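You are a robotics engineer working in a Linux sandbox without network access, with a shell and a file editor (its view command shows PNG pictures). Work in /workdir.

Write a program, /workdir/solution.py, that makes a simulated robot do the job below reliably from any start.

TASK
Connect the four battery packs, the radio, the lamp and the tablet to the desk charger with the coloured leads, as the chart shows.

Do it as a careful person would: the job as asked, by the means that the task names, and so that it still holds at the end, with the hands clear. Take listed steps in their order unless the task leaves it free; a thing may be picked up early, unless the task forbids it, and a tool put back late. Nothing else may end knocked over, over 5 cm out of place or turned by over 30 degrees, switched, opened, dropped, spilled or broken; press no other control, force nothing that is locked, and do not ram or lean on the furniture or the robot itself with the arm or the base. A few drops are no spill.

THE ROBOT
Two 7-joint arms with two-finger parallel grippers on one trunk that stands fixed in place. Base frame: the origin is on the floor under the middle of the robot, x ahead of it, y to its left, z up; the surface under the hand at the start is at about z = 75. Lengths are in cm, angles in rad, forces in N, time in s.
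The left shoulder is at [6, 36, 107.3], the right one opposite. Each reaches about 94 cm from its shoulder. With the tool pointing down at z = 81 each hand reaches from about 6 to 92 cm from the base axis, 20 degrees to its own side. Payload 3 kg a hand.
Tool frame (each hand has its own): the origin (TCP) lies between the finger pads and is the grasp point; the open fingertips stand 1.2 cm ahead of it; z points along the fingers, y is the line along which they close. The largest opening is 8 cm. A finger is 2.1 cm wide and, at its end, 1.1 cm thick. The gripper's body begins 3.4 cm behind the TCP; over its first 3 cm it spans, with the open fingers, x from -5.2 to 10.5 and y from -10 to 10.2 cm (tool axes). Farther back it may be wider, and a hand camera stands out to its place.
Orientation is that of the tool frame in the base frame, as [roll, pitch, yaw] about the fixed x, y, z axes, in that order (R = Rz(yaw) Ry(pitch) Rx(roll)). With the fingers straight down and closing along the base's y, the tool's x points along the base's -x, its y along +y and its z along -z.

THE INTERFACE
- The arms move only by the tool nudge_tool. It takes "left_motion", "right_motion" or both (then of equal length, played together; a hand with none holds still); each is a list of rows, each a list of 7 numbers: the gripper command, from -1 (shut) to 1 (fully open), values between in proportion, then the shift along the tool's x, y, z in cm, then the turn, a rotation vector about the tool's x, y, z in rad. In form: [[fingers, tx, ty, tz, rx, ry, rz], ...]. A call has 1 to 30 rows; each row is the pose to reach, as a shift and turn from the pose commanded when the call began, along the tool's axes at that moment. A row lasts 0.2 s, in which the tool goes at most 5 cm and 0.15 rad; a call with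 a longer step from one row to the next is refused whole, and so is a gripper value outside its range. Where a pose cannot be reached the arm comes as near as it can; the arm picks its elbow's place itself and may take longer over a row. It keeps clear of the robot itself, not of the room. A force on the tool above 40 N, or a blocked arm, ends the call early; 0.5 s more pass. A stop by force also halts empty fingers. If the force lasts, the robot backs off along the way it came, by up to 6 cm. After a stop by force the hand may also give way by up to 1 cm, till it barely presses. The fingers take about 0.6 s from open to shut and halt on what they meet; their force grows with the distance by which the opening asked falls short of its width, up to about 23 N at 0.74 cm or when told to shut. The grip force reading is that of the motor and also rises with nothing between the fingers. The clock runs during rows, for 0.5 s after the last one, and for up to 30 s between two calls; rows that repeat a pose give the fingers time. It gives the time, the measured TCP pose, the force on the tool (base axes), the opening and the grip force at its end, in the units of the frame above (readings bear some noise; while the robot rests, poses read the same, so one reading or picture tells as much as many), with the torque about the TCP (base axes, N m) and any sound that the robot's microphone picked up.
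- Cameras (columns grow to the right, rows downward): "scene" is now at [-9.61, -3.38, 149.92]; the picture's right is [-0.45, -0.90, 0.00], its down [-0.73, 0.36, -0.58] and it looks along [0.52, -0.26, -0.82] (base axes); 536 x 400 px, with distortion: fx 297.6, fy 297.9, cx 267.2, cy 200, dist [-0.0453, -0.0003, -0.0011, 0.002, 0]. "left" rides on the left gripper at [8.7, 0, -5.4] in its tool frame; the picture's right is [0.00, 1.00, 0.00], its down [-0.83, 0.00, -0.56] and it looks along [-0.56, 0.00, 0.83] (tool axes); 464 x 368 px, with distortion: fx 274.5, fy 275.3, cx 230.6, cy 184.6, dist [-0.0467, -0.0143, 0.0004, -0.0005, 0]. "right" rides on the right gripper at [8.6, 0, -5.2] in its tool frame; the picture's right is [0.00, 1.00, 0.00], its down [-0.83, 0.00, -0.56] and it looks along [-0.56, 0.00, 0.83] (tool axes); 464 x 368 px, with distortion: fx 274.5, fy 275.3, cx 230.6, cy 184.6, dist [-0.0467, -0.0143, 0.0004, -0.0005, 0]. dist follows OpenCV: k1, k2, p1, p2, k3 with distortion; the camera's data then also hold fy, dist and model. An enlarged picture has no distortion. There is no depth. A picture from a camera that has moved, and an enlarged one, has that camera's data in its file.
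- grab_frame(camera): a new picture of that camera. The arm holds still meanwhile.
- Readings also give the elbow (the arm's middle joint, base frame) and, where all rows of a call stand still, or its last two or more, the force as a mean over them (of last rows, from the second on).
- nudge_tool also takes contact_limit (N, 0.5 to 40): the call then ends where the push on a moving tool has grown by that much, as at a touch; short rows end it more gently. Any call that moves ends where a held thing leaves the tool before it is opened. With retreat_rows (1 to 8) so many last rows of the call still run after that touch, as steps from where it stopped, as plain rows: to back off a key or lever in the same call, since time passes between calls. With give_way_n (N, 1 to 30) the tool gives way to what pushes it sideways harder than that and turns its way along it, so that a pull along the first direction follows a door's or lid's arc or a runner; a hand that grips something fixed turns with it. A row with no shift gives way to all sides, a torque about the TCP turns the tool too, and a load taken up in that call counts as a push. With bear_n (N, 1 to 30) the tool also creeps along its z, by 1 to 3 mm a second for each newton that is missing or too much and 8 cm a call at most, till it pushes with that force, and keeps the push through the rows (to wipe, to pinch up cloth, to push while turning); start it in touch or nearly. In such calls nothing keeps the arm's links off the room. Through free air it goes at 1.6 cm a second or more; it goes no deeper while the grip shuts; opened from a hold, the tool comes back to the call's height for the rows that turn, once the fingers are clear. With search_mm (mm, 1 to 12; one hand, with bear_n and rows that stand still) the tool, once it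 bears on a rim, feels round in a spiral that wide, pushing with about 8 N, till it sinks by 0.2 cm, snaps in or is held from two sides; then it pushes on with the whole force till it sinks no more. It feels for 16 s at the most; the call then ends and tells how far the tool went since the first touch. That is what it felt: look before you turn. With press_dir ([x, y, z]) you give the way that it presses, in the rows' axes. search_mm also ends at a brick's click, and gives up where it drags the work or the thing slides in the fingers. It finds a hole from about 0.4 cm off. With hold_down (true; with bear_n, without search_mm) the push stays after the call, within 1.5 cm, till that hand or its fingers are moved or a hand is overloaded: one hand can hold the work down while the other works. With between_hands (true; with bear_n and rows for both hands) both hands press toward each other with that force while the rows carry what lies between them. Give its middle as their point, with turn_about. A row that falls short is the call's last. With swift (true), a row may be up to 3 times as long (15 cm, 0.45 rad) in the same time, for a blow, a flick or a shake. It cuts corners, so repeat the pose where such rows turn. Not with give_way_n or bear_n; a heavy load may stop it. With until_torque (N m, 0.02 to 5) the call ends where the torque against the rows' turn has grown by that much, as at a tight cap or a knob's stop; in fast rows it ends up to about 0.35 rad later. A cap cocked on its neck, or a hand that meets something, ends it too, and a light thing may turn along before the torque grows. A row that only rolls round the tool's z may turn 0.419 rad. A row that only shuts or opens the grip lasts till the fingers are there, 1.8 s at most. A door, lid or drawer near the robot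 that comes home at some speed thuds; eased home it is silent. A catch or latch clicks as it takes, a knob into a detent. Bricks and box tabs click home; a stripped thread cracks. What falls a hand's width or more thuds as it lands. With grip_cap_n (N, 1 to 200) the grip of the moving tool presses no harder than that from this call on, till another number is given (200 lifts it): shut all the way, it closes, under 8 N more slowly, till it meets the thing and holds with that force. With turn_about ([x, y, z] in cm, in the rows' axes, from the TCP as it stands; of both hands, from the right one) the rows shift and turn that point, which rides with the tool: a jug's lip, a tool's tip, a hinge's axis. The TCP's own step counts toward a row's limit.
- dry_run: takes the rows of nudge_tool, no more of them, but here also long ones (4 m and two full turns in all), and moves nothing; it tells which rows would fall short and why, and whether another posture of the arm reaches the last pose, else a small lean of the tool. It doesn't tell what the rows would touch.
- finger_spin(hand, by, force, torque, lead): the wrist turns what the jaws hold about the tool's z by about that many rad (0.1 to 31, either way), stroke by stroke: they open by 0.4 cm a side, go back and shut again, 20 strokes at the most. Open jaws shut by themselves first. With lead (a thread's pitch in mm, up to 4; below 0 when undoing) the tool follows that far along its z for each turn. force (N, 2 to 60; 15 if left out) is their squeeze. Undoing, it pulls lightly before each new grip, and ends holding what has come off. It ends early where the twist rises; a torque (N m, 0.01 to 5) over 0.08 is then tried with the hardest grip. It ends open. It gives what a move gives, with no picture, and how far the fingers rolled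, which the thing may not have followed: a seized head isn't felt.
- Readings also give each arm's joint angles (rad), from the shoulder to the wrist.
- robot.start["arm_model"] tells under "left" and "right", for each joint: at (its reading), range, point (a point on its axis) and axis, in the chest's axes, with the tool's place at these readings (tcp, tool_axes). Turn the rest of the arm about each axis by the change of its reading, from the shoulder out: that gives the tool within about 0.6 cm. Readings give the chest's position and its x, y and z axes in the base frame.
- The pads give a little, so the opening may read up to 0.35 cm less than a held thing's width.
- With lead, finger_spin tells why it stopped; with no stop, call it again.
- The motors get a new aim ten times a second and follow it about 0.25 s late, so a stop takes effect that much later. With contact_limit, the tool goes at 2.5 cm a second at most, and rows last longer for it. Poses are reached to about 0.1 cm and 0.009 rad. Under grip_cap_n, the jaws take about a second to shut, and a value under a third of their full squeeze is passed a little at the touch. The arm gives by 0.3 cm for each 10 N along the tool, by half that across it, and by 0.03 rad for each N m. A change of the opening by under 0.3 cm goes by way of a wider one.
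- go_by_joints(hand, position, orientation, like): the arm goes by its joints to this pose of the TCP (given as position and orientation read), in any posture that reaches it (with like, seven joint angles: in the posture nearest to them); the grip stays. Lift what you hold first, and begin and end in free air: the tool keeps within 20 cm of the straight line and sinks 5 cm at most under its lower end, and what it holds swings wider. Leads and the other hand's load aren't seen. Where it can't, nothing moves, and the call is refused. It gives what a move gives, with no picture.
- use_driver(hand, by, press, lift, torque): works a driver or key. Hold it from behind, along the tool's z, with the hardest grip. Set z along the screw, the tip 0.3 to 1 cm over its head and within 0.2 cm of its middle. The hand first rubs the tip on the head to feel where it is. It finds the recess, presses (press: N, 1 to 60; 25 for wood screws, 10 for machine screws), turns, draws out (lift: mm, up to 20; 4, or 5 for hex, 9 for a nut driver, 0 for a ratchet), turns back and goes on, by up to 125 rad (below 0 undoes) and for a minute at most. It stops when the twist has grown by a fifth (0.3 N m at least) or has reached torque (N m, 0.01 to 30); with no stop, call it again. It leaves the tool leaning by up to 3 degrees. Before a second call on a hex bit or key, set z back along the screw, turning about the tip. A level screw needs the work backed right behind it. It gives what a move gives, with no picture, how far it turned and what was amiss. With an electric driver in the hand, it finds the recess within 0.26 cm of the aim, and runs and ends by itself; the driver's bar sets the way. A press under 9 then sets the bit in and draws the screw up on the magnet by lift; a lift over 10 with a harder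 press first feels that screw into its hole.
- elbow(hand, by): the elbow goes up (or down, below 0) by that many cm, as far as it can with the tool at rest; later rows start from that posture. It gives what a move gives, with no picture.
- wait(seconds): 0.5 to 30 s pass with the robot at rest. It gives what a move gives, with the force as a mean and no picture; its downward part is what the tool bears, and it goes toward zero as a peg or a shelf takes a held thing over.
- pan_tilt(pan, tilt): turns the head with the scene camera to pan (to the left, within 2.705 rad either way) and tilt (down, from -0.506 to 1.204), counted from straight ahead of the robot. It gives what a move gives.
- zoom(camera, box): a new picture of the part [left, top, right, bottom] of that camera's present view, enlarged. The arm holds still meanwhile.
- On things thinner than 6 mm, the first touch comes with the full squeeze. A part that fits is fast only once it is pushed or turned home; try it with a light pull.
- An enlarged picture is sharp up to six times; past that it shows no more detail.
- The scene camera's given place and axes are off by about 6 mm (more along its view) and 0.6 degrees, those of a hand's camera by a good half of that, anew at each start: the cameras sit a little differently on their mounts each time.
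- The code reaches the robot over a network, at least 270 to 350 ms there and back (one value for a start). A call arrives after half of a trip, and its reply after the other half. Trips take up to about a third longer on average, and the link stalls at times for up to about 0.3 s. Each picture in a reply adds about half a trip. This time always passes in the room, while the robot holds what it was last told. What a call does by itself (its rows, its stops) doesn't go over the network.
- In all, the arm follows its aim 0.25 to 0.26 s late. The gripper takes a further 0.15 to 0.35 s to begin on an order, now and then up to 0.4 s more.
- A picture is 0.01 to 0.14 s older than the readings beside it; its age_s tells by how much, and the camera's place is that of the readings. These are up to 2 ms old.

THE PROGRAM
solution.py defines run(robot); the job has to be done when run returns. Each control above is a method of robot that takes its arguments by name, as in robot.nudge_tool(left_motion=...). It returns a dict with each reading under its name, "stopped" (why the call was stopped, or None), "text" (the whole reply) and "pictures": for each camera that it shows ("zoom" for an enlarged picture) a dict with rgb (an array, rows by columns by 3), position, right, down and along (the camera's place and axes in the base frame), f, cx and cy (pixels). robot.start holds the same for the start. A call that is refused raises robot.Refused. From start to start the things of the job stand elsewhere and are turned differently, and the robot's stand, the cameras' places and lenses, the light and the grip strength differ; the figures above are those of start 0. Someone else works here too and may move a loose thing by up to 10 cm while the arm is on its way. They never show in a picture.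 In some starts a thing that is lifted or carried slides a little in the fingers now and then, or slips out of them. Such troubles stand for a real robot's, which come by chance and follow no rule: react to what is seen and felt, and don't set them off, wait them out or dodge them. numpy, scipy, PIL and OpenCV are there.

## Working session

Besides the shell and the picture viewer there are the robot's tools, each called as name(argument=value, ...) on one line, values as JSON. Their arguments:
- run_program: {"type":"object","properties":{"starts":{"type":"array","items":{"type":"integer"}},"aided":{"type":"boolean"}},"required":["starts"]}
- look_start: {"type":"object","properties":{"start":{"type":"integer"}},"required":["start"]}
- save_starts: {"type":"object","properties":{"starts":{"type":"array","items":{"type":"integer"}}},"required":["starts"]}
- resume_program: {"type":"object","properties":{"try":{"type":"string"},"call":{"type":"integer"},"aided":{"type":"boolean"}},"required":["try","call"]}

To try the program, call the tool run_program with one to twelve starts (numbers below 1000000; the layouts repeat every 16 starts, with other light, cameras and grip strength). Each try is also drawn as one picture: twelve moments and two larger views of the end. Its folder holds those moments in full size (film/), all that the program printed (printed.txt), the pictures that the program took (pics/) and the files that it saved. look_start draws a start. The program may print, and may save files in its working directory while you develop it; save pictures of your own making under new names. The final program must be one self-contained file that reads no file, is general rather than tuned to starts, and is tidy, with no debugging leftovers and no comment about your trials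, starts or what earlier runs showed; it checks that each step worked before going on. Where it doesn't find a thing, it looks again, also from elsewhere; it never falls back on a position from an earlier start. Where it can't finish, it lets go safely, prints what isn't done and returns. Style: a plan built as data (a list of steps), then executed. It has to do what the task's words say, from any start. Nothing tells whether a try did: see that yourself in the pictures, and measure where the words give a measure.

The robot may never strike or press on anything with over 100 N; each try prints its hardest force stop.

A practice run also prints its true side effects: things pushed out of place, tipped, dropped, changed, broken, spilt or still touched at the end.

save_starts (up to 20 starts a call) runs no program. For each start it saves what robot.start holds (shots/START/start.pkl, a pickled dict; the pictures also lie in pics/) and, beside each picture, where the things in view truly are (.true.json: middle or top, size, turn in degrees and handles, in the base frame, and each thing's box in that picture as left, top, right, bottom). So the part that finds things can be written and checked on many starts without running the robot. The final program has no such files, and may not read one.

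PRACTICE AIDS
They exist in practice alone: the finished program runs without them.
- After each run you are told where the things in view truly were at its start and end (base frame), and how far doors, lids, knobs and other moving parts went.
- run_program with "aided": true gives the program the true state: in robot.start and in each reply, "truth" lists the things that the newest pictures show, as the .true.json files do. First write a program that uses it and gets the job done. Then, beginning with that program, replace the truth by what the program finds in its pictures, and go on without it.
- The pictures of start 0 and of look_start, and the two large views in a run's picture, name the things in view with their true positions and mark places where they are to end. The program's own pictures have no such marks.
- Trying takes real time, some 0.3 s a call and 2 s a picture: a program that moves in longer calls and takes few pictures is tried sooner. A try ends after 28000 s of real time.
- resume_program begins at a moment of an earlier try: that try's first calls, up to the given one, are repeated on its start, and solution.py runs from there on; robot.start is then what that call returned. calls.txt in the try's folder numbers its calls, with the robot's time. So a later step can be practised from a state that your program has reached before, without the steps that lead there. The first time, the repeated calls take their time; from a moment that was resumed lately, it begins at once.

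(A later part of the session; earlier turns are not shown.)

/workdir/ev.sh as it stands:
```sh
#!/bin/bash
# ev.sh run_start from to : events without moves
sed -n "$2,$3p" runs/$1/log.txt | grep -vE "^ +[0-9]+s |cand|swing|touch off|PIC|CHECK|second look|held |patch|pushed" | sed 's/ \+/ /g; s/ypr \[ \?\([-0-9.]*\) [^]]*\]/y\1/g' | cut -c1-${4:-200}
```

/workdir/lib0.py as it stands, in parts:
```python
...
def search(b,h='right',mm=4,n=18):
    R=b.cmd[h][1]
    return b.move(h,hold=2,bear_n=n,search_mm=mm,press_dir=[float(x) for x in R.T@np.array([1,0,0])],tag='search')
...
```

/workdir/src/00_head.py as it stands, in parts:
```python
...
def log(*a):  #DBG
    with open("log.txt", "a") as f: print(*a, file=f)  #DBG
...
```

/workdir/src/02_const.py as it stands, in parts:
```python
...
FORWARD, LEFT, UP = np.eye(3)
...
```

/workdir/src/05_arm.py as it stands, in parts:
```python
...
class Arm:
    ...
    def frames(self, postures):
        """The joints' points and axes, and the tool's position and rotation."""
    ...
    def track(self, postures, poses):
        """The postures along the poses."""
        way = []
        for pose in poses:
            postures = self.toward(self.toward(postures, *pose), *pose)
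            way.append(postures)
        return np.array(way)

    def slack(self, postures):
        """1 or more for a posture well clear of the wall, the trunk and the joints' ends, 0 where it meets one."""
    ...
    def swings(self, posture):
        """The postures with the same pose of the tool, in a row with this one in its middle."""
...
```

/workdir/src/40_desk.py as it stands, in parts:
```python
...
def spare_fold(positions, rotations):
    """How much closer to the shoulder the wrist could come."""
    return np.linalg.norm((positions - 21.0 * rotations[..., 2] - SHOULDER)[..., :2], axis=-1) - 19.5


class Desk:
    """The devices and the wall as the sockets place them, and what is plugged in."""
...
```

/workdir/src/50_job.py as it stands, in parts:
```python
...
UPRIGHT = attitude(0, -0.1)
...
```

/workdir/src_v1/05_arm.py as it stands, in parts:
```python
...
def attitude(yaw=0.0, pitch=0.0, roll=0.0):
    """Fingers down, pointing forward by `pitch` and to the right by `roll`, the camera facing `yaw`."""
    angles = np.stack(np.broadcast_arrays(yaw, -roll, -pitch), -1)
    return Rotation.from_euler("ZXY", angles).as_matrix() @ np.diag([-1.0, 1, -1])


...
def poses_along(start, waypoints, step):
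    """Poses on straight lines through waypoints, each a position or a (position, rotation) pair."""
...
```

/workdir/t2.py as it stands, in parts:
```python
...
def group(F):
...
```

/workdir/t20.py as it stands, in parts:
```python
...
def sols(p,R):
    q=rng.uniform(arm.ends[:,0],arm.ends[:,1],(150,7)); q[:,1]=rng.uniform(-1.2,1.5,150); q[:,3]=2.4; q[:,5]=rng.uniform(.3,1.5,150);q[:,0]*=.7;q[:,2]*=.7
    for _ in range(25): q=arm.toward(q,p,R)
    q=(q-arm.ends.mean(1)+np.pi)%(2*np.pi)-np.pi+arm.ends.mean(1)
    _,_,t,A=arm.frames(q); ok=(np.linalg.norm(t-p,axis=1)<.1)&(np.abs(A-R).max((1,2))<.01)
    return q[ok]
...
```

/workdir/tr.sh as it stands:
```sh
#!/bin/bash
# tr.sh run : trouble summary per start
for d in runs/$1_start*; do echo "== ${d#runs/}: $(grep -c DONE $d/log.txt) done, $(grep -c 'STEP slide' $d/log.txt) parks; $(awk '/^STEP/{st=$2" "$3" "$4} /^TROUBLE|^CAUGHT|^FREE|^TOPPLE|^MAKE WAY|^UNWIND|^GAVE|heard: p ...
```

```bash
cd /workdir && ./tr.sh 025 | cut -c1-220 | head -120; cat t20.py; cat mos.py; cat sh.py
```

```text
== 025_start128: 12 done, 9 parks; 
   400 slide_back port 1: MAKE WAY port 1 4.7; 
   641 deliver port 3: CAUGHT; CAUGHT; lead or hand caught on som; plug isn't seen between fi; plug isn't seen between fi; 
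   805 deliver pack 2: plug lies out of hand's re; in drag its cable is out o; plug lies out of hand's re; in drag its cable is out o; plug lies out of hand's re; in drag its cable is out o; plug lies out of hand's re; i
   915 deliver port 1: plug isn't seen between fi; plug needs a better grip; plug lies out of hand's re; FREE; CAUGHT; FREE; CAUGHT; lead or hand caught on som; FREE; CAUGHT; FREE; CAUGHT; lead or hand caught on som; FRE
   1280 slide_back pack 2: FREE; 
   1544 deliver port 1: FREE; plug needs a better grip; FREE; 
   1630 deliver pack 2: fingers don't hold it alon; fingers don't hold it alon; 
== 025_start129: 13 done, 10 parks; 
   407 slide_back port 3: MAKE WAY pack 4 8.5; 
   499 deliver port 1: MAKE WAY pack 4 3.7; 
   858 deliver pack 3: fingers don't hold it alon; something is under fingers; UNWIND; 
   1068 deliver port 3: MAKE WAY tablet 3.2; 
   1088 slide_back tablet green: FREE; lead or hand caught on som; FREE; lead or hand caught on som; FREE; 
   1305 deliver tablet green: TOPPLE; fingers don't hold it alon; fingers don't hold it alon; in drag its cable is out o; plug slipped out; TOPPLE; fingers don't hold it alon; TOPPLE; fingers don't hold it alon; TOPPLE; 
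== 025_start130: 14 done, 4 parks; 
   960 deliver tablet green: FREE; 
== 025_start131: 14 done, 7 parks; 
   413 slide_back port 2: MAKE WAY pack 3 7.0; 
   1080 deliver tablet green: plug needs a better grip; 
== 025_start132: 14 done, 6 parks; 
   637 deliver pack 3: plug didn't snap in; 
== 025_start133: 14 done, 9 parks; 
   428 slide_back pack 2: MAKE WAY port 1 4.5; 
   452 slide_back port 1: MAKE WAY pack 2 3.3; 
   538 deliver pack 3: MAKE WAY port 1 3.8; 
   1114 deliver port C: CAUGHT; FREE; 
== 025_start136: 13 done, 20 parks; 
   574 deliver pack 3: MAKE WAY port 1 1.5; 
   897 deliver pack 2: plug lies out of hand's re; in drag its cable is out o; plug lies out of hand's re; in drag its cable is out o; plug lies out of hand's re; in drag its cable is out o; plug lies out of hand's re; i
   1291 slide_back pack 2: plug lies out of hand's re; in drag its cable is out o; plug lies out of hand's re; in drag its cable is out o; plug lies out of hand's re; in drag its cable is out o; GAVE UP Step(action=<func
   1360 deliver pack 2: plug lies out of hand's re; in drag its cable is out o; plug lies out of hand's re; in drag its cable is out o; plug lies out of hand's re; in drag its cable is out o; plug lies out of hand's re; 
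   1500 slide_back pack 2: plug lies out of hand's re; in drag its cable is out o; plug lies out of hand's re; in drag its cable is out o; plug lies out of hand's re; in drag its cable is out o; GAVE UP Step(action=<func
   1568 deliver pack 2: plug lies out of hand's re; in drag its cable is out o; plug lies out of hand's re; in drag its cable is out o; plug lies out of hand's re; in drag its cable is out o; plug lies out of hand's re; 
   1706 slide_back pack 2: plug lies out of hand's re; in drag its cable is out o; plug lies out of hand's re; in drag its cable is out o; plug lies out of hand's re; in drag its cable is out o; GAVE UP Step(action=<func
   1774 deliver pack 2: plug lies out of hand's re; in drag its cable is out o; plug lies out of hand's re; in drag its cable is out o; plug lies out of hand's re; in drag its cable is out o; plug lies out of hand's re; 
   1912 slide_back pack 2: plug lies out of hand's re; in drag its cable is out o; plug lies out of hand's re; in drag its cable is out o; plug lies out of hand's re; in drag its cable is out o; GAVE UP Step(action=<func
   1982 deliver pack 2: plug lies out of hand's re; in drag its cable is out o; plug lies out of hand's re; in drag its cable is out o; plug lies out of hand's re; in drag its cable is out o; plug lies out of hand's re; 
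== 025_start137: 14 done, 7 parks; 
   1053 deliver port C: plug needs a better grip; FREE; 
   1123 deliver tablet green: plug needs a better grip; 
== 025_start138: 14 done, 4 parks; 
   428 deliver pack 3: plug needs a better grip; 
== 025_start139: 15 done, 11 parks; 
   491 deliver port 1: MAKE WAY port 3 1.9; 
   568 deliver port 2: MAKE WAY port 4 1.5; 
   850 deliver port C: arm can't get there clear ; arm can't get there clear ; in drag arm can't get ther; arm can't get there clear ; arm can't get there clear ; in drag arm can't get ther; arm can't get there clear ; a
   1259 slide_back port C: lead or hand caught on som; POP; 
   1369 slide_back tablet green: plug lies out of hand's re; FREE; 
== 025_start142: 14 done, 10 parks; 
   450 slide_back pack 1: MAKE WAY port 2 3.9; 
   531 deliver pack 3: MAKE WAY port 2 4.4; 
   708 deliver pack 2: MAKE WAY port 2 4.4; 
   731 slide_back port 2: FREE; 
== 025_start143: 14 done, 6 parks; 
   642 deliver pack 4: FREE; CAUGHT; FREE; CAUGHT; lead or hand caught on som; FREE; 
   1084 deliver tablet green: plug needs a better grip; 
from dev import *
START=pickle.load(open('shots/0/start.pkl','rb')); arm=Arm(START,'right')
rng=np.random.default_rng(0)
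def sols(p,R):
    q=rng.uniform(arm.ends[:,0],arm.ends[:,1],(150,7)); q[:,1]=rng.uniform(-1.2,1.5,150); q[:,3]=2.4; q[:,5]=rng.uniform(.3,1.5,150);q[:,0]*=.7;q[:,2]*=.7
    for _ in range(25): q=arm.toward(q,p,R)
    q=(q-arm.ends.mean(1)+np.pi)%(2*np.pi)-np.pi+arm.ends.mean(1)
    _,_,t,A=arm.frames(q); ok=(np.linalg.norm(t-p,axis=1)<.1)&(np.abs(A-R).max((1,2))<.01)
    return q[ok]
for wall in (-69.5,):
  arm.wall=wall
  for pitch in (-0.3,-0.6,-0.9):
    print('wall',wall,'pitch',pitch,'y=',list(range(8,-62,-11)))
    for x in (13,17,21,25,30):
        row=[]
        for y in range(8,-62,-11):
            q=sols(np.array([x,y,78]),attitude(0,pitch)); s=np.minimum(arm.slack(q),q[:,5]/0.35)
            el=arm.frames(q)[0][:,3,1]; side=(q[:,4]>0)
            row.append('/'.join(f'{np.max(s[m],initial=-.99):4.1f}' for m in (side,~side)))
        print(x,' '.join(row))
# mos.py run:a,b,c run:a,b,c ... -> rectified mosaics
from dev import *
ims=[]
for arg in sys.argv[2:]:
    d,ns=arg.split(':'); mount,sock=pickle.load(open(f'runs/{d}/desk.pkl','rb')); desk=Desk(sock)
    g=grid(np.arange(desk.face+3,desk.face-36,-.12),np.arange(desk.edge+3,desk.edge+3-88,-.12),desk.top+.3)
    best=np.full(g.shape[:2],1e9); out=np.zeros(g.shape[:2]+(3,),np.float32)
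    for n in ns.split(','):
        v=V(d,int(n)); im,seen=v.sample(g); bl=v.sample(g,v.mask_of(v.hidden[:4]))[0]
        dist=np.abs(g[...,1]-v.position[1])+1e3*(bl>0)+1e10*~seen
        im=im*170/np.percentile(v.rgb,75)
        out[dist<best]=im[dist<best]; best=np.minimum(best,dist)
    im=np.clip(out,0,255).astype(np.uint8)[...,::-1].copy()
    cv2.putText(im,arg,(3,16),0,0.5,(0,255,255),2); ims.append(im)
cols=int(sys.argv[1])
while len(ims)%cols: ims.append(np.zeros_like(ims[0]))
H=min(i.shape[0] for i in ims);W=min(i.shape[1] for i in ims)
cv2.imwrite('m.png',np.vstack([np.hstack([i[:H,:W] for i in ims[i:i+cols]]) for i in range(0,len(ims),cols)]))
# sh.py run cols gain n...
import sys
from dev import *
d,cols,gain=sys.argv[1],int(sys.argv[2]),float(sys.argv[3]); ims=[]
for n in sys.argv[4:]:
    dd,n=(n.split(':') if ':' in n else (d,n))
    im=np.clip(cv2.imread(picfile(dd,int(n)))*gain,0,255).astype(np.uint8)
    cv2.putText(im,str(n),(3,16),0,0.6,(0,255,255),2); ims.append(im)
while len(ims)%cols: ims.append(np.zeros_like(ims[0]))
H=max(i.shape[0] for i in ims);W=max(i.shape[1] for i in ims)
ims=[np.pad(i,((0,H-i.shape[0]),(0,W-i.shape[1]),(0,0))) for i in ims]
cv2.imwrite('m.png',np.vstack([np.hstack(ims[i:i+cols]) for i in range(0,len(ims),cols)]))
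```

look_start(start=128)

```text
time_s: 0.0
left_position: [55.57, -5.87, 104.73]
left_orientation: [3.142, 0.0, 3.141]
left_contact_force: [-0.2, 0.5, 0.0]
left_ft_torque: [0.0, 0.0, 0.02]
left_grip_width: 7.99
left_grasp_force: 0.1
left_joint angles: [0.641, 0.326, 0.07, 1.693, -0.024, 1.124, 0.717]
left_elbow: [20.05, 24.98, 134.2]
right_position: [42.54, -51.97, 101.88]
right_orientation: [3.142, 0.0, -3.14]
right_contact_force: [-0.3, -0.1, 0.4]
right_ft_torque: [-0.01, -0.01, 0.02]
right_grip_width: 7.98
right_grasp_force: 0.0
right_joint angles: [-0.449, -0.387, 0.035, 2.62, 0.017, 0.909, -0.428]
right_elbow: [2.21, -33.67, 139.4]
chest position: [0.01, -0.01, 107.3]
chest axes: [[1.0, 0.0004, 0.0], [-0.0004, 1.0, 0.0], [0.0, 0.0, 1.0]]
head pan, tilt: [-0.588, 1.004]
pictures: runs/026_start128/pics/000_scene.png, runs/026_start128/pics/000_right.png, runs/026_start128/pics/000_left.png
```

```bash
cd /workdir && ls runs/025_start128 runs/025_start136; ls
```

```text
runs/025_start128:
calls.txt
desk.pkl
film.png
log.txt
pics.pkl
printed.txt
solution.py
tint.pkl

runs/025_start136:
calls.txt
desk.pkl
film.png
log.txt
pics.pkl
printed.txt
solution.py
tint.pkl
build.py
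caught.sh
dev.py
e1.py
e2.py
ed.py
ev.sh
exp
kin.py
lg.sh
lib0.py
lq.sh
m.png
m1.png
mont.py
mos.py
names.py
ov.py
pics
runs
sh.py
shots
sock.py
solution.py
src
src_023
src_025
src_old
src_v1
st.py
start0
t1.py
t10.py
t11.py
t12.py
t13.py
t14.py
t15.py
t16.py
t17.py
t18.py
t19.py
t2.py
t20.py
t21.py
t22.py
t23.py
t24.py
t3.py
t4.py
t5.py
t6.py
t7.py
t8.py
t9.py
tr.sh
tri.py
view
xp1.py
xp2.py
xp3.py
xp4.py
xp_base.py
```

View /workdir/runs/026_start128/pics/000_scene.png

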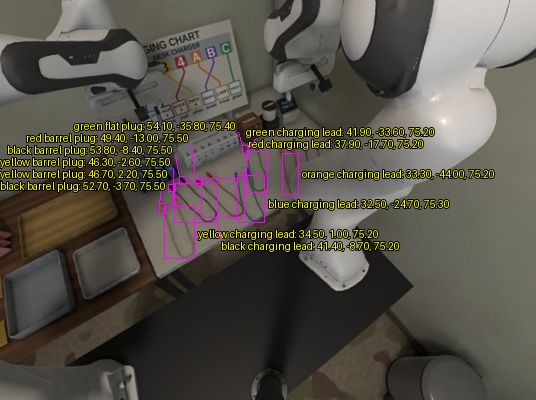

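View /workdir/runs/025_start137/film.png

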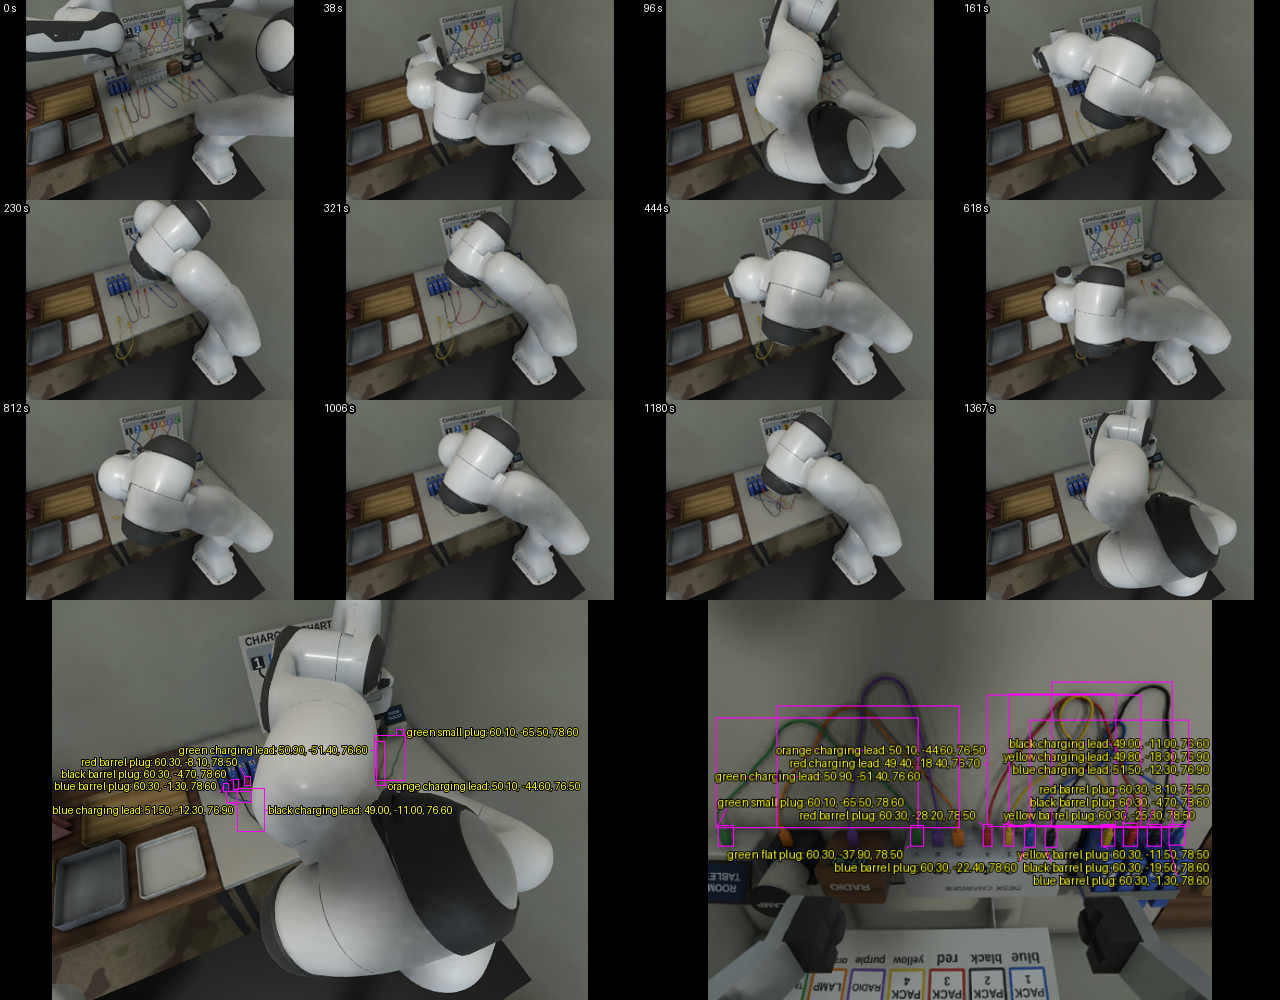

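```bash
cd /workdir && cat > t25.py <<'E'
# displacement of waiting plugs per step
import re,glob,sys,numpy as np
np.set_printoptions(precision=1,suppress=True)
tot={'first':[0,0],'second':[0,0],'park':[0,0]}
for d in sorted(glob.glob(f'runs/{sys.argv[1]}_start*')):
    pos={}; steps={}; done={}; face=None; out=[]; cur=[]
    for n,l in enumerate(open(d+'/log.txt'),1):
        if l.startswith('DESK'): face=float(re.search(r'\] (\d+\.\d+)',l).group(1))
        m=re.match(r'STEP (\w+) (.*) (\w+) misses',l)
        if m:
            kind='park' if m[1]=='slide_back' else 'second' if done.get(m[3]) else 'first'; last=m
            cur.append((kind,m[3],m[2])); tot[kind][0]+=1
        if l.startswith('DONE'): done[last[3]]=1
        if l.startswith('  found'):
            ps=re.findall(r"'([^']+)': (\w+) \w+ \[([^\]]*)\]",l)
            if not ps: continue
            c=ps[0][1]; new=[np.array(p[2].split(),float)[:2] for p in ps]
            if c in pos and not any(s[1]==c for s in cur[steps[c]:]) and cur[steps[c]:]:
                for p in new:
                    o=min(pos[c],key=lambda q:np.linalg.norm(q-p))
                    if np.linalg.norm(o-p)>2 and len(pos[c])>=len(new):
                        out.append(f'  {n} {c} depth {face-o[0]:.0f} y {o[1]:.0f} by {p-o} after '+','.join(f'{k}:{cc}' for k,cc,s in cur[steps[c]:][-4:]))
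            if len(new)==2 or c not in pos or done.get(c) or any(s[1]==c for s in cur[steps[c]:]): pos[c]=new
            steps[c]=len(cur)
    print(d,round(face,1)); print('\n'.join(out[:14]))
print(tot)
E
python t25.py 025
```

```text
runs/025_start128 56.4
  322 orange depth 17 y -52 by [-0.7  4.3] after park:yellow,park:black,park:black
  323 yellow depth 9 y -3 by [-11.6   1.7] after park:black,park:black
  487 black depth 15 y -14 by [-6.  -0.9] after first:red
  487 black depth 23 y -1 by [14.7  7.3] after first:red
  617 black depth 21 y -15 by [ 1.1 -3.4] after first:yellow
  1245 yellow depth 15 y -24 by [6.8 7.4] after first:black,first:black,first:black,first:black
  1406 purple depth 14 y -57 by [-2.6  0.8] after park:yellow
  1407 black depth 23 y -14 by [0.4 3.5] after park:purple,park:yellow
  1407 black depth 23 y -14 by [-2.5 -2. ] after park:purple,park:yellow
  1977 purple depth 17 y -61 by [-2.6  1.3] after first:orange
runs/025_start129 56.4
  329 blue depth 1 y -24 by [-3.9  0. ] after park:red,park:green,park:green,park:yellow
  331 black depth 1 y -6 by [-4.5 -1.4] after park:red,park:green,park:green,park:yellow
  331 black depth 1 y -11 by [-3.1 -0.6] after park:red,park:green,park:green,park:yellow
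  496 yellow depth 10 y -1 by [-7.  -4.3] after first:black
  578 red depth 20 y -16 by [2.1 6.6] after park:yellow,second:black
  745 green depth 19 y -48 by [1.4 4.1] after first:purple
  1067 green depth 17 y -44 by [2.4 3.4] after second:yellow
  1213 green depth 15 y -27 by [-1.8  1.8] after first:orange
  1213 green depth 15 y -41 by [-3.7 -6.2] after first:orange
runs/025_start130 71.5
  298 yellow depth 9 y 5 by [-14.6  -0.2] after park:green,park:red
  298 yellow depth 10 y 9 by [-4.   0.1] after park:green,park:red
  300 blue depth 2 y -31 by [-3.2 -2.9] after park:green,park:yellow,park:green,park:red
  300 blue depth 4 y -27 by [-4.7 -0.5] after park:green,park:yellow,park:green,park:red
  900 green depth 11 y -49 by [-2.3  7.3] after first:purple
runs/025_start131 61.5
  337 yellow depth 4 y 15 by [-19.8  -5.4] after park:blue
  338 green depth 21 y -16 by [-0.8 -7.6] after park:black,park:black,park:yellow,park:blue
  488 red depth 9 y -5 by [-6.2  2.1] after first:black
  488 red depth 8 y -1 by [-15.6   8.3] after first:black
runs/025_start132 71.4
  347 orange depth 17 y -50 by [-2.5 -1.2] after park:purple,park:yellow,park:blue,park:red
  347 orange depth 17 y -50 by [-2.8 -6.5] after park:purple,park:yellow,park:blue,park:red
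  348 yellow depth 10 y -4 by [-7.4  0.1] after park:blue,park:red
  350 blue depth 9 y -30 by [-5.3  0.9] after park:red
  351 purple depth 13 y -65 by [-2.4  4. ] after park:yellow,park:blue,park:red
  1026 orange depth 20 y -56 by [ 2.9 -0.2] after first:purple
runs/025_start133 61.5
  350 blue depth 10 y -34 by [-4.8  4.8] after park:green,park:black
  350 blue depth 10 y -34 by [-3.8  1.9] after park:green,park:black
  534 yellow depth 20 y -3 by [-1.9  5.9] after park:black,park:black,first:red
  770 purple depth 6 y -65 by [-2.2 -0.9] after first:orange
runs/025_start136 71.4
  370 orange depth 19 y -31 by [-2.   7.5] after park:blue,park:purple,park:purple
  371 yellow depth 13 y 11 by [-11.5  -6.6] after park:orange,park:blue,park:purple,park:purple
  373 blue depth 6 y -9 by [-15.2   0.9] after park:purple,park:purple
  373 blue depth 7 y -14 by [-2.7  0.9] after park:purple,park:purple
  375 black depth 17 y -3 by [-4.1  0.9] after park:orange,park:blue,park:purple,park:purple
  375 black depth 18 y -10 by [-3. -0.] after park:orange,park:blue,park:purple,park:purple
  569 blue depth 21 y -8 by [2.3 0.6] after second:red
  570 black depth 21 y -3 by [0.9 2.5] after second:red
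  656 black depth 20 y -0 by [-2.  -0.7] after first:yellow
runs/025_start137 61.4
  365 orange depth 3 y -51 by [-4.4  3.1] after park:green,park:red,park:green,park:red
  365 orange depth 5 y -55 by [-6.3  1.6] after park:green,park:red,park:green,park:red
  366 yellow depth 13 y 0 by [-4.1 -0.3] after park:green,park:red,park:green,park:red
  366 yellow depth 13 y 0 by [-10.5  -4.5] after park:green,park:red,park:green,park:red
  369 purple depth 11 y -54 by [-4.2  0.2] after park:green,park:red,park:green,park:red
  883 green depth 19 y -50 by [1.8 2.3] after first:orange
runs/025_start138 61.5

runs/025_start139 61.4
  304 red depth 8 y -22 by [-14.9   9.2] after park:yellow,park:blue,park:green,park:green
  306 yellow depth 6 y -0 by [-6.9 -1.3] after park:blue,park:green,park:green
  306 yellow depth 6 y -0 by [-12.   -5.3] after park:blue,park:green,park:green
  308 blue depth 4 y -32 by [-5.2  1.7] after park:green,park:green
  441 red depth 23 y -12 by [1.8 1.9] after first:black
  567 yellow depth 13 y -1 by [-2.2  0.7] after first:blue
  641 red depth 6 y -26 by [-3.9 -0.2] after second:blue
  694 red depth 6 y -26 by [-3.9 -0.2] after first:orange
  742 red depth 6 y -26 by [-3.9 -0.2] after second:orange
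  794 red depth 6 y -26 by [-3.8 -0.1] after first:purple
  1238 green depth 21 y -44 by [ 7.5 18.1] after first:red,second:red,first:yellow,second:yellow
runs/025_start142 56.5
  370 orange depth 17 y -41 by [-0.1  4.6] after park:black,park:black,park:purple,park:blue
  371 yellow depth 16 y 12 by [-1.9 -1.2] after park:black,park:black,park:purple,park:blue
  371 yellow depth 16 y 12 by [-3.8 -4.8] after park:black,park:black,park:purple,park:blue
  374 purple depth 5 y -50 by [-10.5   3.6] after park:blue
  374 purple depth 7 y -55 by [-3.9  1.4] after park:blue
  375 black depth 14 y -2 by [-5.5 -4.4] after park:purple,park:blue
  527 blue depth 11 y -13 by [-2.5  3.6] after first:red
  607 blue depth 14 y -10 by [-2.1  2. ] after second:red
  654 blue depth 14 y -10 by [-2.1  2. ] after first:black
  704 blue depth 14 y -10 by [-2.1  2. ] after second:black
  786 blue depth 16 y -8 by [-5.1  1.9] after first:yellow
  786 blue depth 5 y -20 by [-2.2 -1.7] after first:yellow
runs/025_start143 66.5
  322 orange depth 1 y -30 by [-16.   2.] after park:blue,park:yellow,park:yellow,park:red
  322 orange depth 1 y -34 by [-4.  -0.9] after park:blue,park:yellow,park:yellow,park:red
  324 green depth 21 y -39 by [-3.2  9. ] after park:blue,park:yellow,park:yellow,park:red
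  325 blue depth 6 y -21 by [-4.8  0.3] after park:yellow,park:yellow,park:red
  900 green depth 20 y -38 by [-0.6  4.4] after first:orange
{'first': [104, 0], 'second': [145, 0], 'park': [103, 0]}
```

```bash
cd /workdir && cat > t26.py <<'E'
exec(open('t20.py').read().split('for wall')[0])
arm.wall=-74
for yaw in (0,0.6,-0.6):
  for pitch in (0,0.2,0.35,0.48):
    print('yaw',yaw,'pitch',pitch,'y=',list(range(5,-62,-11)))
    for x in (30,33,36,39,42):
        row=[]
        for y in range(5,-62,-11):
            p=np.array([x,y,76.5]);R=attitude(yaw,pitch)
            q=sols(p,R); s=arm.slack(q)
            row.append(f'{np.max(s,initial=-.99):4.1f}({spare_fold(p,R):4.1f})')
        print(x,' '.join(row))
  break
E
python t26.py; ./ev.sh 025_start139 838 870 220; sed -n 845,852p runs/025_start139/log.txt | cut -c1-250
```

```text
yaw 0 pitch 0 y= [5, -6, -17, -28, -39, -50, -61]
30  1.4(28.0)  1.4(18.9)  1.1(11.1)  0.4( 5.8)  0.3( 4.7)  0.7( 8.3)  1.8(15.2)
33  1.6(29.6)  1.4(20.9)  1.5(13.5)  0.7( 8.7)  0.6( 7.7)  1.1(10.9)  1.7(17.3)
36  1.7(31.3)  1.5(22.9)  1.5(16.0)  1.2(11.5)  1.0(10.6)  1.5(13.6)  1.8(19.6)
39  1.7(33.1)  1.6(25.1)  1.6(18.6)  1.7(14.5)  1.5(13.6)  1.7(16.3)  1.9(21.9)
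42  1.8(35.1)  1.8(27.4)  1.7(21.2)  1.8(17.4)  1.8(16.6)  1.8(19.1)  1.8(24.3)
yaw 0 pitch 0.2 y= [5, -6, -17, -28, -39, -50, -61]
30  1.3(26.0)  1.3(16.5)  1.0( 8.0)  0.6( 1.9)  0.6( 0.6)  0.9( 4.8)  1.6(12.4)
33  1.2(27.4)  1.3(18.2)  1.2(10.2)  0.8( 4.7)  0.8( 3.5)  1.1( 7.3)  1.9(14.4)
36  1.3(29.0)  1.3(20.1)  1.3(12.6)  1.1( 7.5)  1.0( 6.5)  1.4( 9.9)  1.8(16.4)
39  1.2(30.6)  1.4(22.1)  1.4(15.0)  1.3(10.4)  1.3( 9.5)  1.6(12.5)  1.9(18.7)
42  1.5(32.4)  1.2(24.2)  1.2(17.6)  1.7(13.3)  1.7(12.5)  1.6(15.3)  1.9(21.0)
yaw 0 pitch 0.35 y= [5, -6, -17, -28, -39, -50, -61]
30  1.2(24.8)  1.3(14.9)  0.9( 5.9)  0.4(-0.9)  0.4(-2.4)  0.9( 2.4)  1.6(10.6)
33  1.2(26.0)  1.2(16.4)  0.9( 7.9)  0.8( 1.9)  0.7( 0.5)  1.1( 4.7)  1.8(12.4)
36  1.1(27.4)  0.7(18.2)  1.3(10.2)  1.0( 4.7)  1.0( 3.5)  1.4( 7.3)  2.0(14.3)
39  1.2(28.9)  1.2(20.1)  1.2(12.5)  1.2( 7.5)  1.2( 6.5)  1.6( 9.9)  1.8(16.4)
42  1.2(30.6)  1.2(22.1)  1.3(15.0)  1.5(10.4)  1.3( 9.5)  1.7(12.5)  2.0(18.6)
yaw 0 pitch 0.48 y= [5, -6, -17, -28, -39, -50, -61]
30  1.1(23.9)  1.1(13.7)  0.9( 4.3)  0.2(-3.1) -0.0(-4.9)  0.8( 0.5)  1.5( 9.3)
33  1.1(25.0)  1.1(15.1)  1.0( 6.2)  0.3(-0.4)  0.2(-1.9)  0.9( 2.8)  1.7(10.9)
36  0.9(26.3)  0.3(16.7)  1.1( 8.3)  0.6( 2.3)  0.5( 1.0)  1.1( 5.2)  1.8(12.7)
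39  1.0(27.7)  1.1(18.5)  1.2(10.6)  0.8( 5.1)  0.8( 4.0)  1.2( 7.7)  1.8(14.7)
42  0.8(29.2)  1.0(20.4)  1.3(12.9)  1.0( 8.0)  0.9( 7.0)  1.3(10.3)  1.8(16.8)
 found {}
 found {}
STEP deliver port C green misses 0
 found {'port C': green flat [ 36.51 -27.51 75.43] y0.24 m0.97}
 grasp green flat [ 36.51 -27.51 75.43] y0.24 m0.97 ([0.0, 0.35, 0.0, 1.85, 0.0, 1.2, -0.3], 0.41)
TROUBLE the arm can't get there clear of the wall and of itself
STEP deliver port C green misses 1
 found {'port C': green flat [ 36.5 -27.5 75.43] y0.24 m0.97}
 grasp green flat [ 36.5 -27.5 75.43] y0.24 m0.97 ([0.0, 0.35, 0.0, 1.85, 0.0, 1.2, 0.3], 1.73)
TROUBLE the arm can't get there clear of the wall and of itself
 grasp green cable [ 33.73 -28.16 75.17] y0.29 m0.00 ([0.0, 0.0, 0.0, 1.4, 0.0, 1.2, -0.3], 1.65)
 grasp green cable [ 32.76 -28.42 75.17] y0.34 m0.00 ([0.0, 0.0, 0.0, 1.4, 0.0, 1.2, -0.3], 3.26)
 grasp green cable [ 31.77 -28.67 75.17] y0.59 m0.00 ([0.0, 0.3, 0.0, 1.4, 0.0, 1.2, -0.3], 6.58)
 grasp green cable [ 30.94 -29.22 75.17] y0.59 m0.00 None
 grasp green cable [ 30.1 -29.76 75.17] y0.64 m0.00 None
 grasp green cable [ 29.35 -30.44 75.17] y0.39 m0.00 None
      cand 0.74 [green small [ 28.45 -31.49  75.32] ypr [-2.33 -0.04  0.11] m0.37, green flat [ 28.46 -31.49  75.3 ] ypr [-2.33 -0.07  0.11] m0.31]
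      cand 0.74 [green small [ 31.69 -28.19  75.33] ypr [ 0.75 -0.04 -0.08] m0.37, green flat [ 31.4  -27.99  75.32] ypr [ 0.88 -0.05 -0.06] m0.32]
  found {'port C': green flat [ 36.51 -27.51  75.43] ypr [0.24 0.   0.01] m0.97}
    grasp green flat [ 36.51 -27.51  75.43] ypr [0.24 0.   0.01] m0.97 ([0.0, 0.35, 0.0, 1.85, 0.0, 1.2, -0.3], 0.41)
    swing 1 0.02 [ 34.78 -28.24  81.06]
TROUBLE the arm can't get there clear of the wall and of itself
STEP deliver port C green misses 1
    898s reach [ 37.64 -27.63  91.53] [-0.   -0.   -0.24] err [-0.02  0.15 -0.16] F [0.1, 0.1, -0.3] w 8.01 q [2.1, 1.0, -1.8, 2.7, 1.0, 1.4, -0.5]  
```

```bash
cd /workdir && cat > t27.py <<'E'
exec(open('t20.py').read().split('for wall')[0])
mount,sock=pickle.load(open('runs/025_start139/desk.pkl','rb')); desk=Desk(sock); arm.wall=desk.wall
print(arm.ends.T)
p=np.array([34.78,-28.24,76.56]);R=attitude(0.24,0.35)
q=sols(p,R); s=arm.slack(q); o=np.argsort(q[:,0]); 
for i in o[::max(1,len(o)//25)]: print(q[i].round(1),s[i].round(2))
q0=np.array([2.1, 1.0, -1.8, 2.7, 1.0, 1.4, -0.5])
st=[x[0] for x in arm.frames(q0[None])[2:]]
clear=(np.array([st[0][0],st[0][1],st[0][2]]),st[1])
goal=[(np.r_[p[:2],st[0][2]],R),p+4.5*UP,p,(np.array([34.8,-28.24,83]),UPRIGHT)]
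poses=poses_along(clear,goal,3.0)
row=arm.swings(q0); w=arm.track(row,poses); sl=arm.slack(w)
for i in range(0,len(row),2): print(row[i].round(1),arm.slack(row[i]).round(2),sl[:,i].round(1))
E
python t27.py
```

```text
[[-2.862 -1.728 -2.862  0.105 -2.862  0.    -3.648]
 [ 2.862  1.728  2.862  3.037  2.862  3.124  2.077]]
[-3.1 -0.8 -0.1  4.4  1.1 -0.2  1.9] -6.78
[-2.4  2.   0.5  3.1 -2.8  1.6  0.4] -1.59
[-2.  -0.8  2.3  3.  -0.6 -0.9  0.8] -2.56
[-1.8 -1.   2.1  3.  -0.8 -1.1  1.1] -3.09
[-1.5  2.5  1.   2.7  0.4  4.3 -2.4] -3.36
[-1.4  0.8  1.1  2.9 -2.4  0.6  1.6] -0.54
[-1.2 -0.8  2.1  2.9  2.4  0.6 -1.5] 0.45
[-1.   0.5  0.9  2.8 -2.5  0.3  2.1] -0.02
[-0.8  0.4  0.7  2.8 -2.6  0.3  2.3] -0.45
[-0.6  0.8  0.9  3.   0.7 -0.9 -0.8] -2.68
[-0.4  0.3  0.5  2.7 -2.8  0.2 -3.7] -0.15
[-0.3  0.6  0.6  3.   0.4 -0.8 -0.4] -2.32
[-0.2  0.3  0.3  2.7 -2.9  0.2 -3.5] -0.09
[-0.1 -2.5 -0.3  4.2 -0.1  1.2 -0.1] -5.58
[ 0.   0.3  0.2  2.7 -3.   0.2 -3.3] -0.29
[ 0.2 -2.6 -0.1  4.2 -0.   1.2  0. ] -5.57
[ 0.3  0.5 -0.1  3.1 -0.  -0.8  0.1] -2.15
[ 0.5  0.5 -0.2  3.1 -0.1 -0.8  0.2] -2.15
[ 0.6  0.5 -0.4  3.1 -0.2 -0.8  0.3] -2.19
[ 0.9 -1.9 -2.5  3.  -2.7  1.5  0.6] -1.73
[ 1.   0.3 -0.5  2.7  2.8  0.2 -2.5] 0.11
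[ 1.1  0.3 -0.6  2.7  2.8  0.2 -2.5] 0.21
[ 1.2 -1.6 -2.2  3.  -2.5  1.3  0.9] -1.7
[ 1.4  0.4 -0.8  2.8  2.6  0.3 -2.2] 0.56
[ 1.6 -1.  -2.1  2.9 -2.3  0.8  1.4] -0.93
[ 1.9  2.2 -1.1  2.8 -0.6  4.5  2.1] -3.83
[ 2.4 -1.  -2.1  3.   0.7 -1.  -1. ] -2.99
[ 2.5 -1.   0.5  4.3  1.3  0.2  1.2] -6.23
[ 3.1  2.  -0.3  3.1  2.9  1.6 -0.2] -1.3
[ 1.   2.9 -2.6  2.7  2.3  3.2 -0.4] -2.34 [-2.4 -2.5 -2.6 -2.5 -2.2 -1.9 -1.6 -1.2 -1.2 -1.2 -1.2 -1.2 -1.2 -0.9 -0.8 -1.  -1.3 -1.5 -1.8]
[ 1.1  2.9 -2.5  2.7  2.1  3.1 -0.6] -2.27 [-2.3 -2.4 -2.5 -2.4 -2.2 -1.9 -1.5 -1.2 -1.2 -1.2 -1.2 -1.2 -1.1 -0.9 -0.7 -1.  -1.2 -1.5 -1.7]
[ 1.3  2.8 -2.3  2.7  1.9  3.1 -0.7] -2.16 [-2.2 -2.4 -2.4 -2.3 -2.1 -1.8 -1.5 -1.1 -1.1 -1.1 -1.1 -1.1 -1.1 -0.9 -0.7 -0.9 -1.2 -1.4 -1.6]
[ 1.4  2.7 -2.2  2.6  1.8  3.  -0.8] -1.99 [-2.1 -2.2 -2.3 -2.2 -2.  -1.7 -1.4 -1.1 -1.1 -1.1 -1.1 -1.1 -1.1 -0.8 -0.7 -0.9 -1.1 -1.3 -1.6]
[ 1.6  2.6 -2.   2.6  1.7  2.8 -0.8] -1.74 [-1.8 -1.9 -2.  -2.  -1.8 -1.6 -1.3 -1.1 -1.1 -1.1 -1.1 -1.1 -1.1 -0.8 -0.6 -0.8 -1.  -1.2 -1.4]
[ 1.7  2.4 -1.9  2.6  1.6  2.7 -0.8] -1.41 [-1.5 -1.6 -1.7 -1.7 -1.6 -1.5 -1.2 -1.  -1.1 -1.1 -1.1 -1.  -1.  -0.8 -0.5 -0.7 -0.9 -1.1 -1.3]
[ 1.8  2.2 -1.8  2.6  1.5  2.5 -0.8] -1.03 [-1.1 -1.2 -1.2 -1.3 -1.3 -1.2 -1.1 -1.  -1.  -1.  -1.  -1.  -1.  -0.7 -0.4 -0.6 -0.8 -0.9 -1.1]
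[ 1.9  2.  -1.8  2.6  1.4  2.3 -0.8] -0.62 [-0.7 -0.8 -0.8 -0.9 -0.9 -0.9 -0.9 -0.9 -0.9 -1.  -0.9 -0.9 -0.9 -0.7 -0.4 -0.4 -0.6 -0.7 -0.8]
[ 1.9  1.8 -1.8  2.6  1.4  2.1 -0.7] -0.2 [-0.3 -0.3 -0.4 -0.5 -0.5 -0.5 -0.8 -0.8 -0.9 -0.9 -0.8 -0.8 -0.8 -0.6 -0.3 -0.2 -0.3 -0.4 -0.4]
[ 2.   1.6 -1.8  2.7  1.3  1.9 -0.7] 0.22 [ 0.2  0.1  0.  -0.  -0.1 -0.3 -0.7 -0.8 -0.8 -0.7 -0.7 -0.7 -0.7 -0.4 -0.2  0.1  0.1  0.   0. ]
[ 2.   1.4 -1.8  2.7  1.2  1.7 -0.6] 0.64 [ 0.6  0.5  0.4  0.4  0.1 -0.3 -0.7 -0.7 -0.7 -0.6 -0.6 -0.5 -0.5 -0.3 -0.   0.2  0.5  0.5  0.5]
[ 2.   1.2 -1.8  2.7  1.1  1.6 -0.6] 1.05 [ 1.   0.9  0.8  0.4  0.1 -0.3 -0.7 -0.6 -0.5 -0.5 -0.4 -0.3 -0.3 -0.1  0.1  0.3  0.6  0.8  1. ]
[ 2.1  1.  -1.8  2.7  1.   1.4 -0.5] 1.27 [ 1.1  1.   0.8  0.4  0.  -0.3 -0.6 -0.5 -0.4 -0.3 -0.2 -0.1 -0.   0.1  0.3  0.5  0.6  0.8  0.9]
[ 2.2  0.8 -1.9  2.7  0.9  1.3 -0.4] 1.15 [ 1.   0.9  0.7  0.3 -0.  -0.4 -0.6 -0.5 -0.3 -0.   0.1  0.2  0.3  0.4  0.5  0.6  0.6  0.7  0.8]
[ 2.3  0.6 -2.   2.7  0.8  1.1 -0.3] 0.99 [ 0.9  0.7  0.6  0.2 -0.1 -0.4 -0.7 -0.4 -0.   0.4  0.6  0.6  0.6  0.8  0.8  0.7  0.4  0.3  0.6]
[ 2.4  0.5 -2.1  2.8  0.6  1.  -0.2] 0.78 [ 0.7  0.5  0.4  0.1 -0.2 -0.5 -0.8 -0.5  0.1  0.1  0.5  0.8  0.9  0.8  0.5  0.2 -0.1 -0.2  0.1]
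[ 2.5  0.4 -2.3  2.8  0.5  1.  -0.1] 0.52 [ 0.4  0.3  0.2  0.  -0.3 -0.7 -0.9 -0.6 -2.2 -1.  -1.4 -3.4 -4.  -5.6 -5.6 -5.7 -5.8 -6.  -6.2]
[ 2.7  0.4 -2.4  2.8  0.4  0.9 -0. ] 0.23 [ 0.2  0.1 -0.  -0.1 -0.4 -0.8 -1.1 -0.9 -1.7 -2.3 -2.3 -2.1 -2.4 -2.1 -2.  -1.7 -0.9 -0.6 -0.6]
[ 2.9  0.3 -2.6  2.8  0.3  0.9  0. ] -0.09 [-0.1 -0.2 -0.3 -0.4 -0.5 -0.9 -1.2 -1.2 -1.7 -2.2 -2.3 -2.1 -2.3 -2.  -2.  -1.7 -1.  -0.5 -0.5]
[ 3.1  0.3 -2.8  2.8  0.2  0.9  0.1] -0.41 [-0.4 -0.5 -0.5 -0.6 -0.6 -0.9 -1.3 -1.3 -1.3 -1.7 -1.7 -1.9 -2.2 -1.6 -1.6 -1.5 -1.2 -0.9 -0.9]
[ 3.3  0.3 -3.1  2.8  0.2  0.9  0.2] -0.73 [-0.7 -0.8 -0.8 -0.8 -0.8 -1.  -1.3 -1.3 -1.3 -1.3 -1.6 -1.9 -2.1 -1.6 -1.1 -1.  -1.  -1.1 -1. ]
[ 3.5  0.3 -3.3  2.8  0.1  0.9  0.2] -1.06 [-1.1 -1.  -1.  -1.  -1.  -0.9 -1.3 -1.3 -1.3 -1.3 -1.6 -1.9 -2.2 -1.6 -1.  -0.6 -0.7 -0.7 -0.7]
[ 3.7  0.3 -3.5  2.8  0.   0.9  0.3] -1.38 [-1.4 -1.3 -1.3 -1.2 -1.1 -1.1 -1.4 -1.5 -1.4 -1.3 -1.6 -2.  -2.3 -1.7 -1.1 -0.5 -0.9 -1.4 -1.3]
[ 3.9  0.3 -3.7  2.8 -0.1  0.9  0.3] -1.7 [-1.7 -1.6 -1.5 -1.4 -1.3 -1.2 -1.6 -1.7 -1.6 -1.3 -1.8 -2.1 -2.4 -1.9 -1.2 -0.5 -0.9 -1.  -1. ]
[ 4.1  0.4 -3.9  2.8 -0.2  0.9  0.4] -2.0 [-1.9 -1.8 -1.7 -1.6 -1.5 -1.4 -1.7 -1.8 -1.9 -1.4 -1.7 -2.1 -2.4 -1.9 -1.2 -0.5 -0.9 -1.  -1. ]
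```

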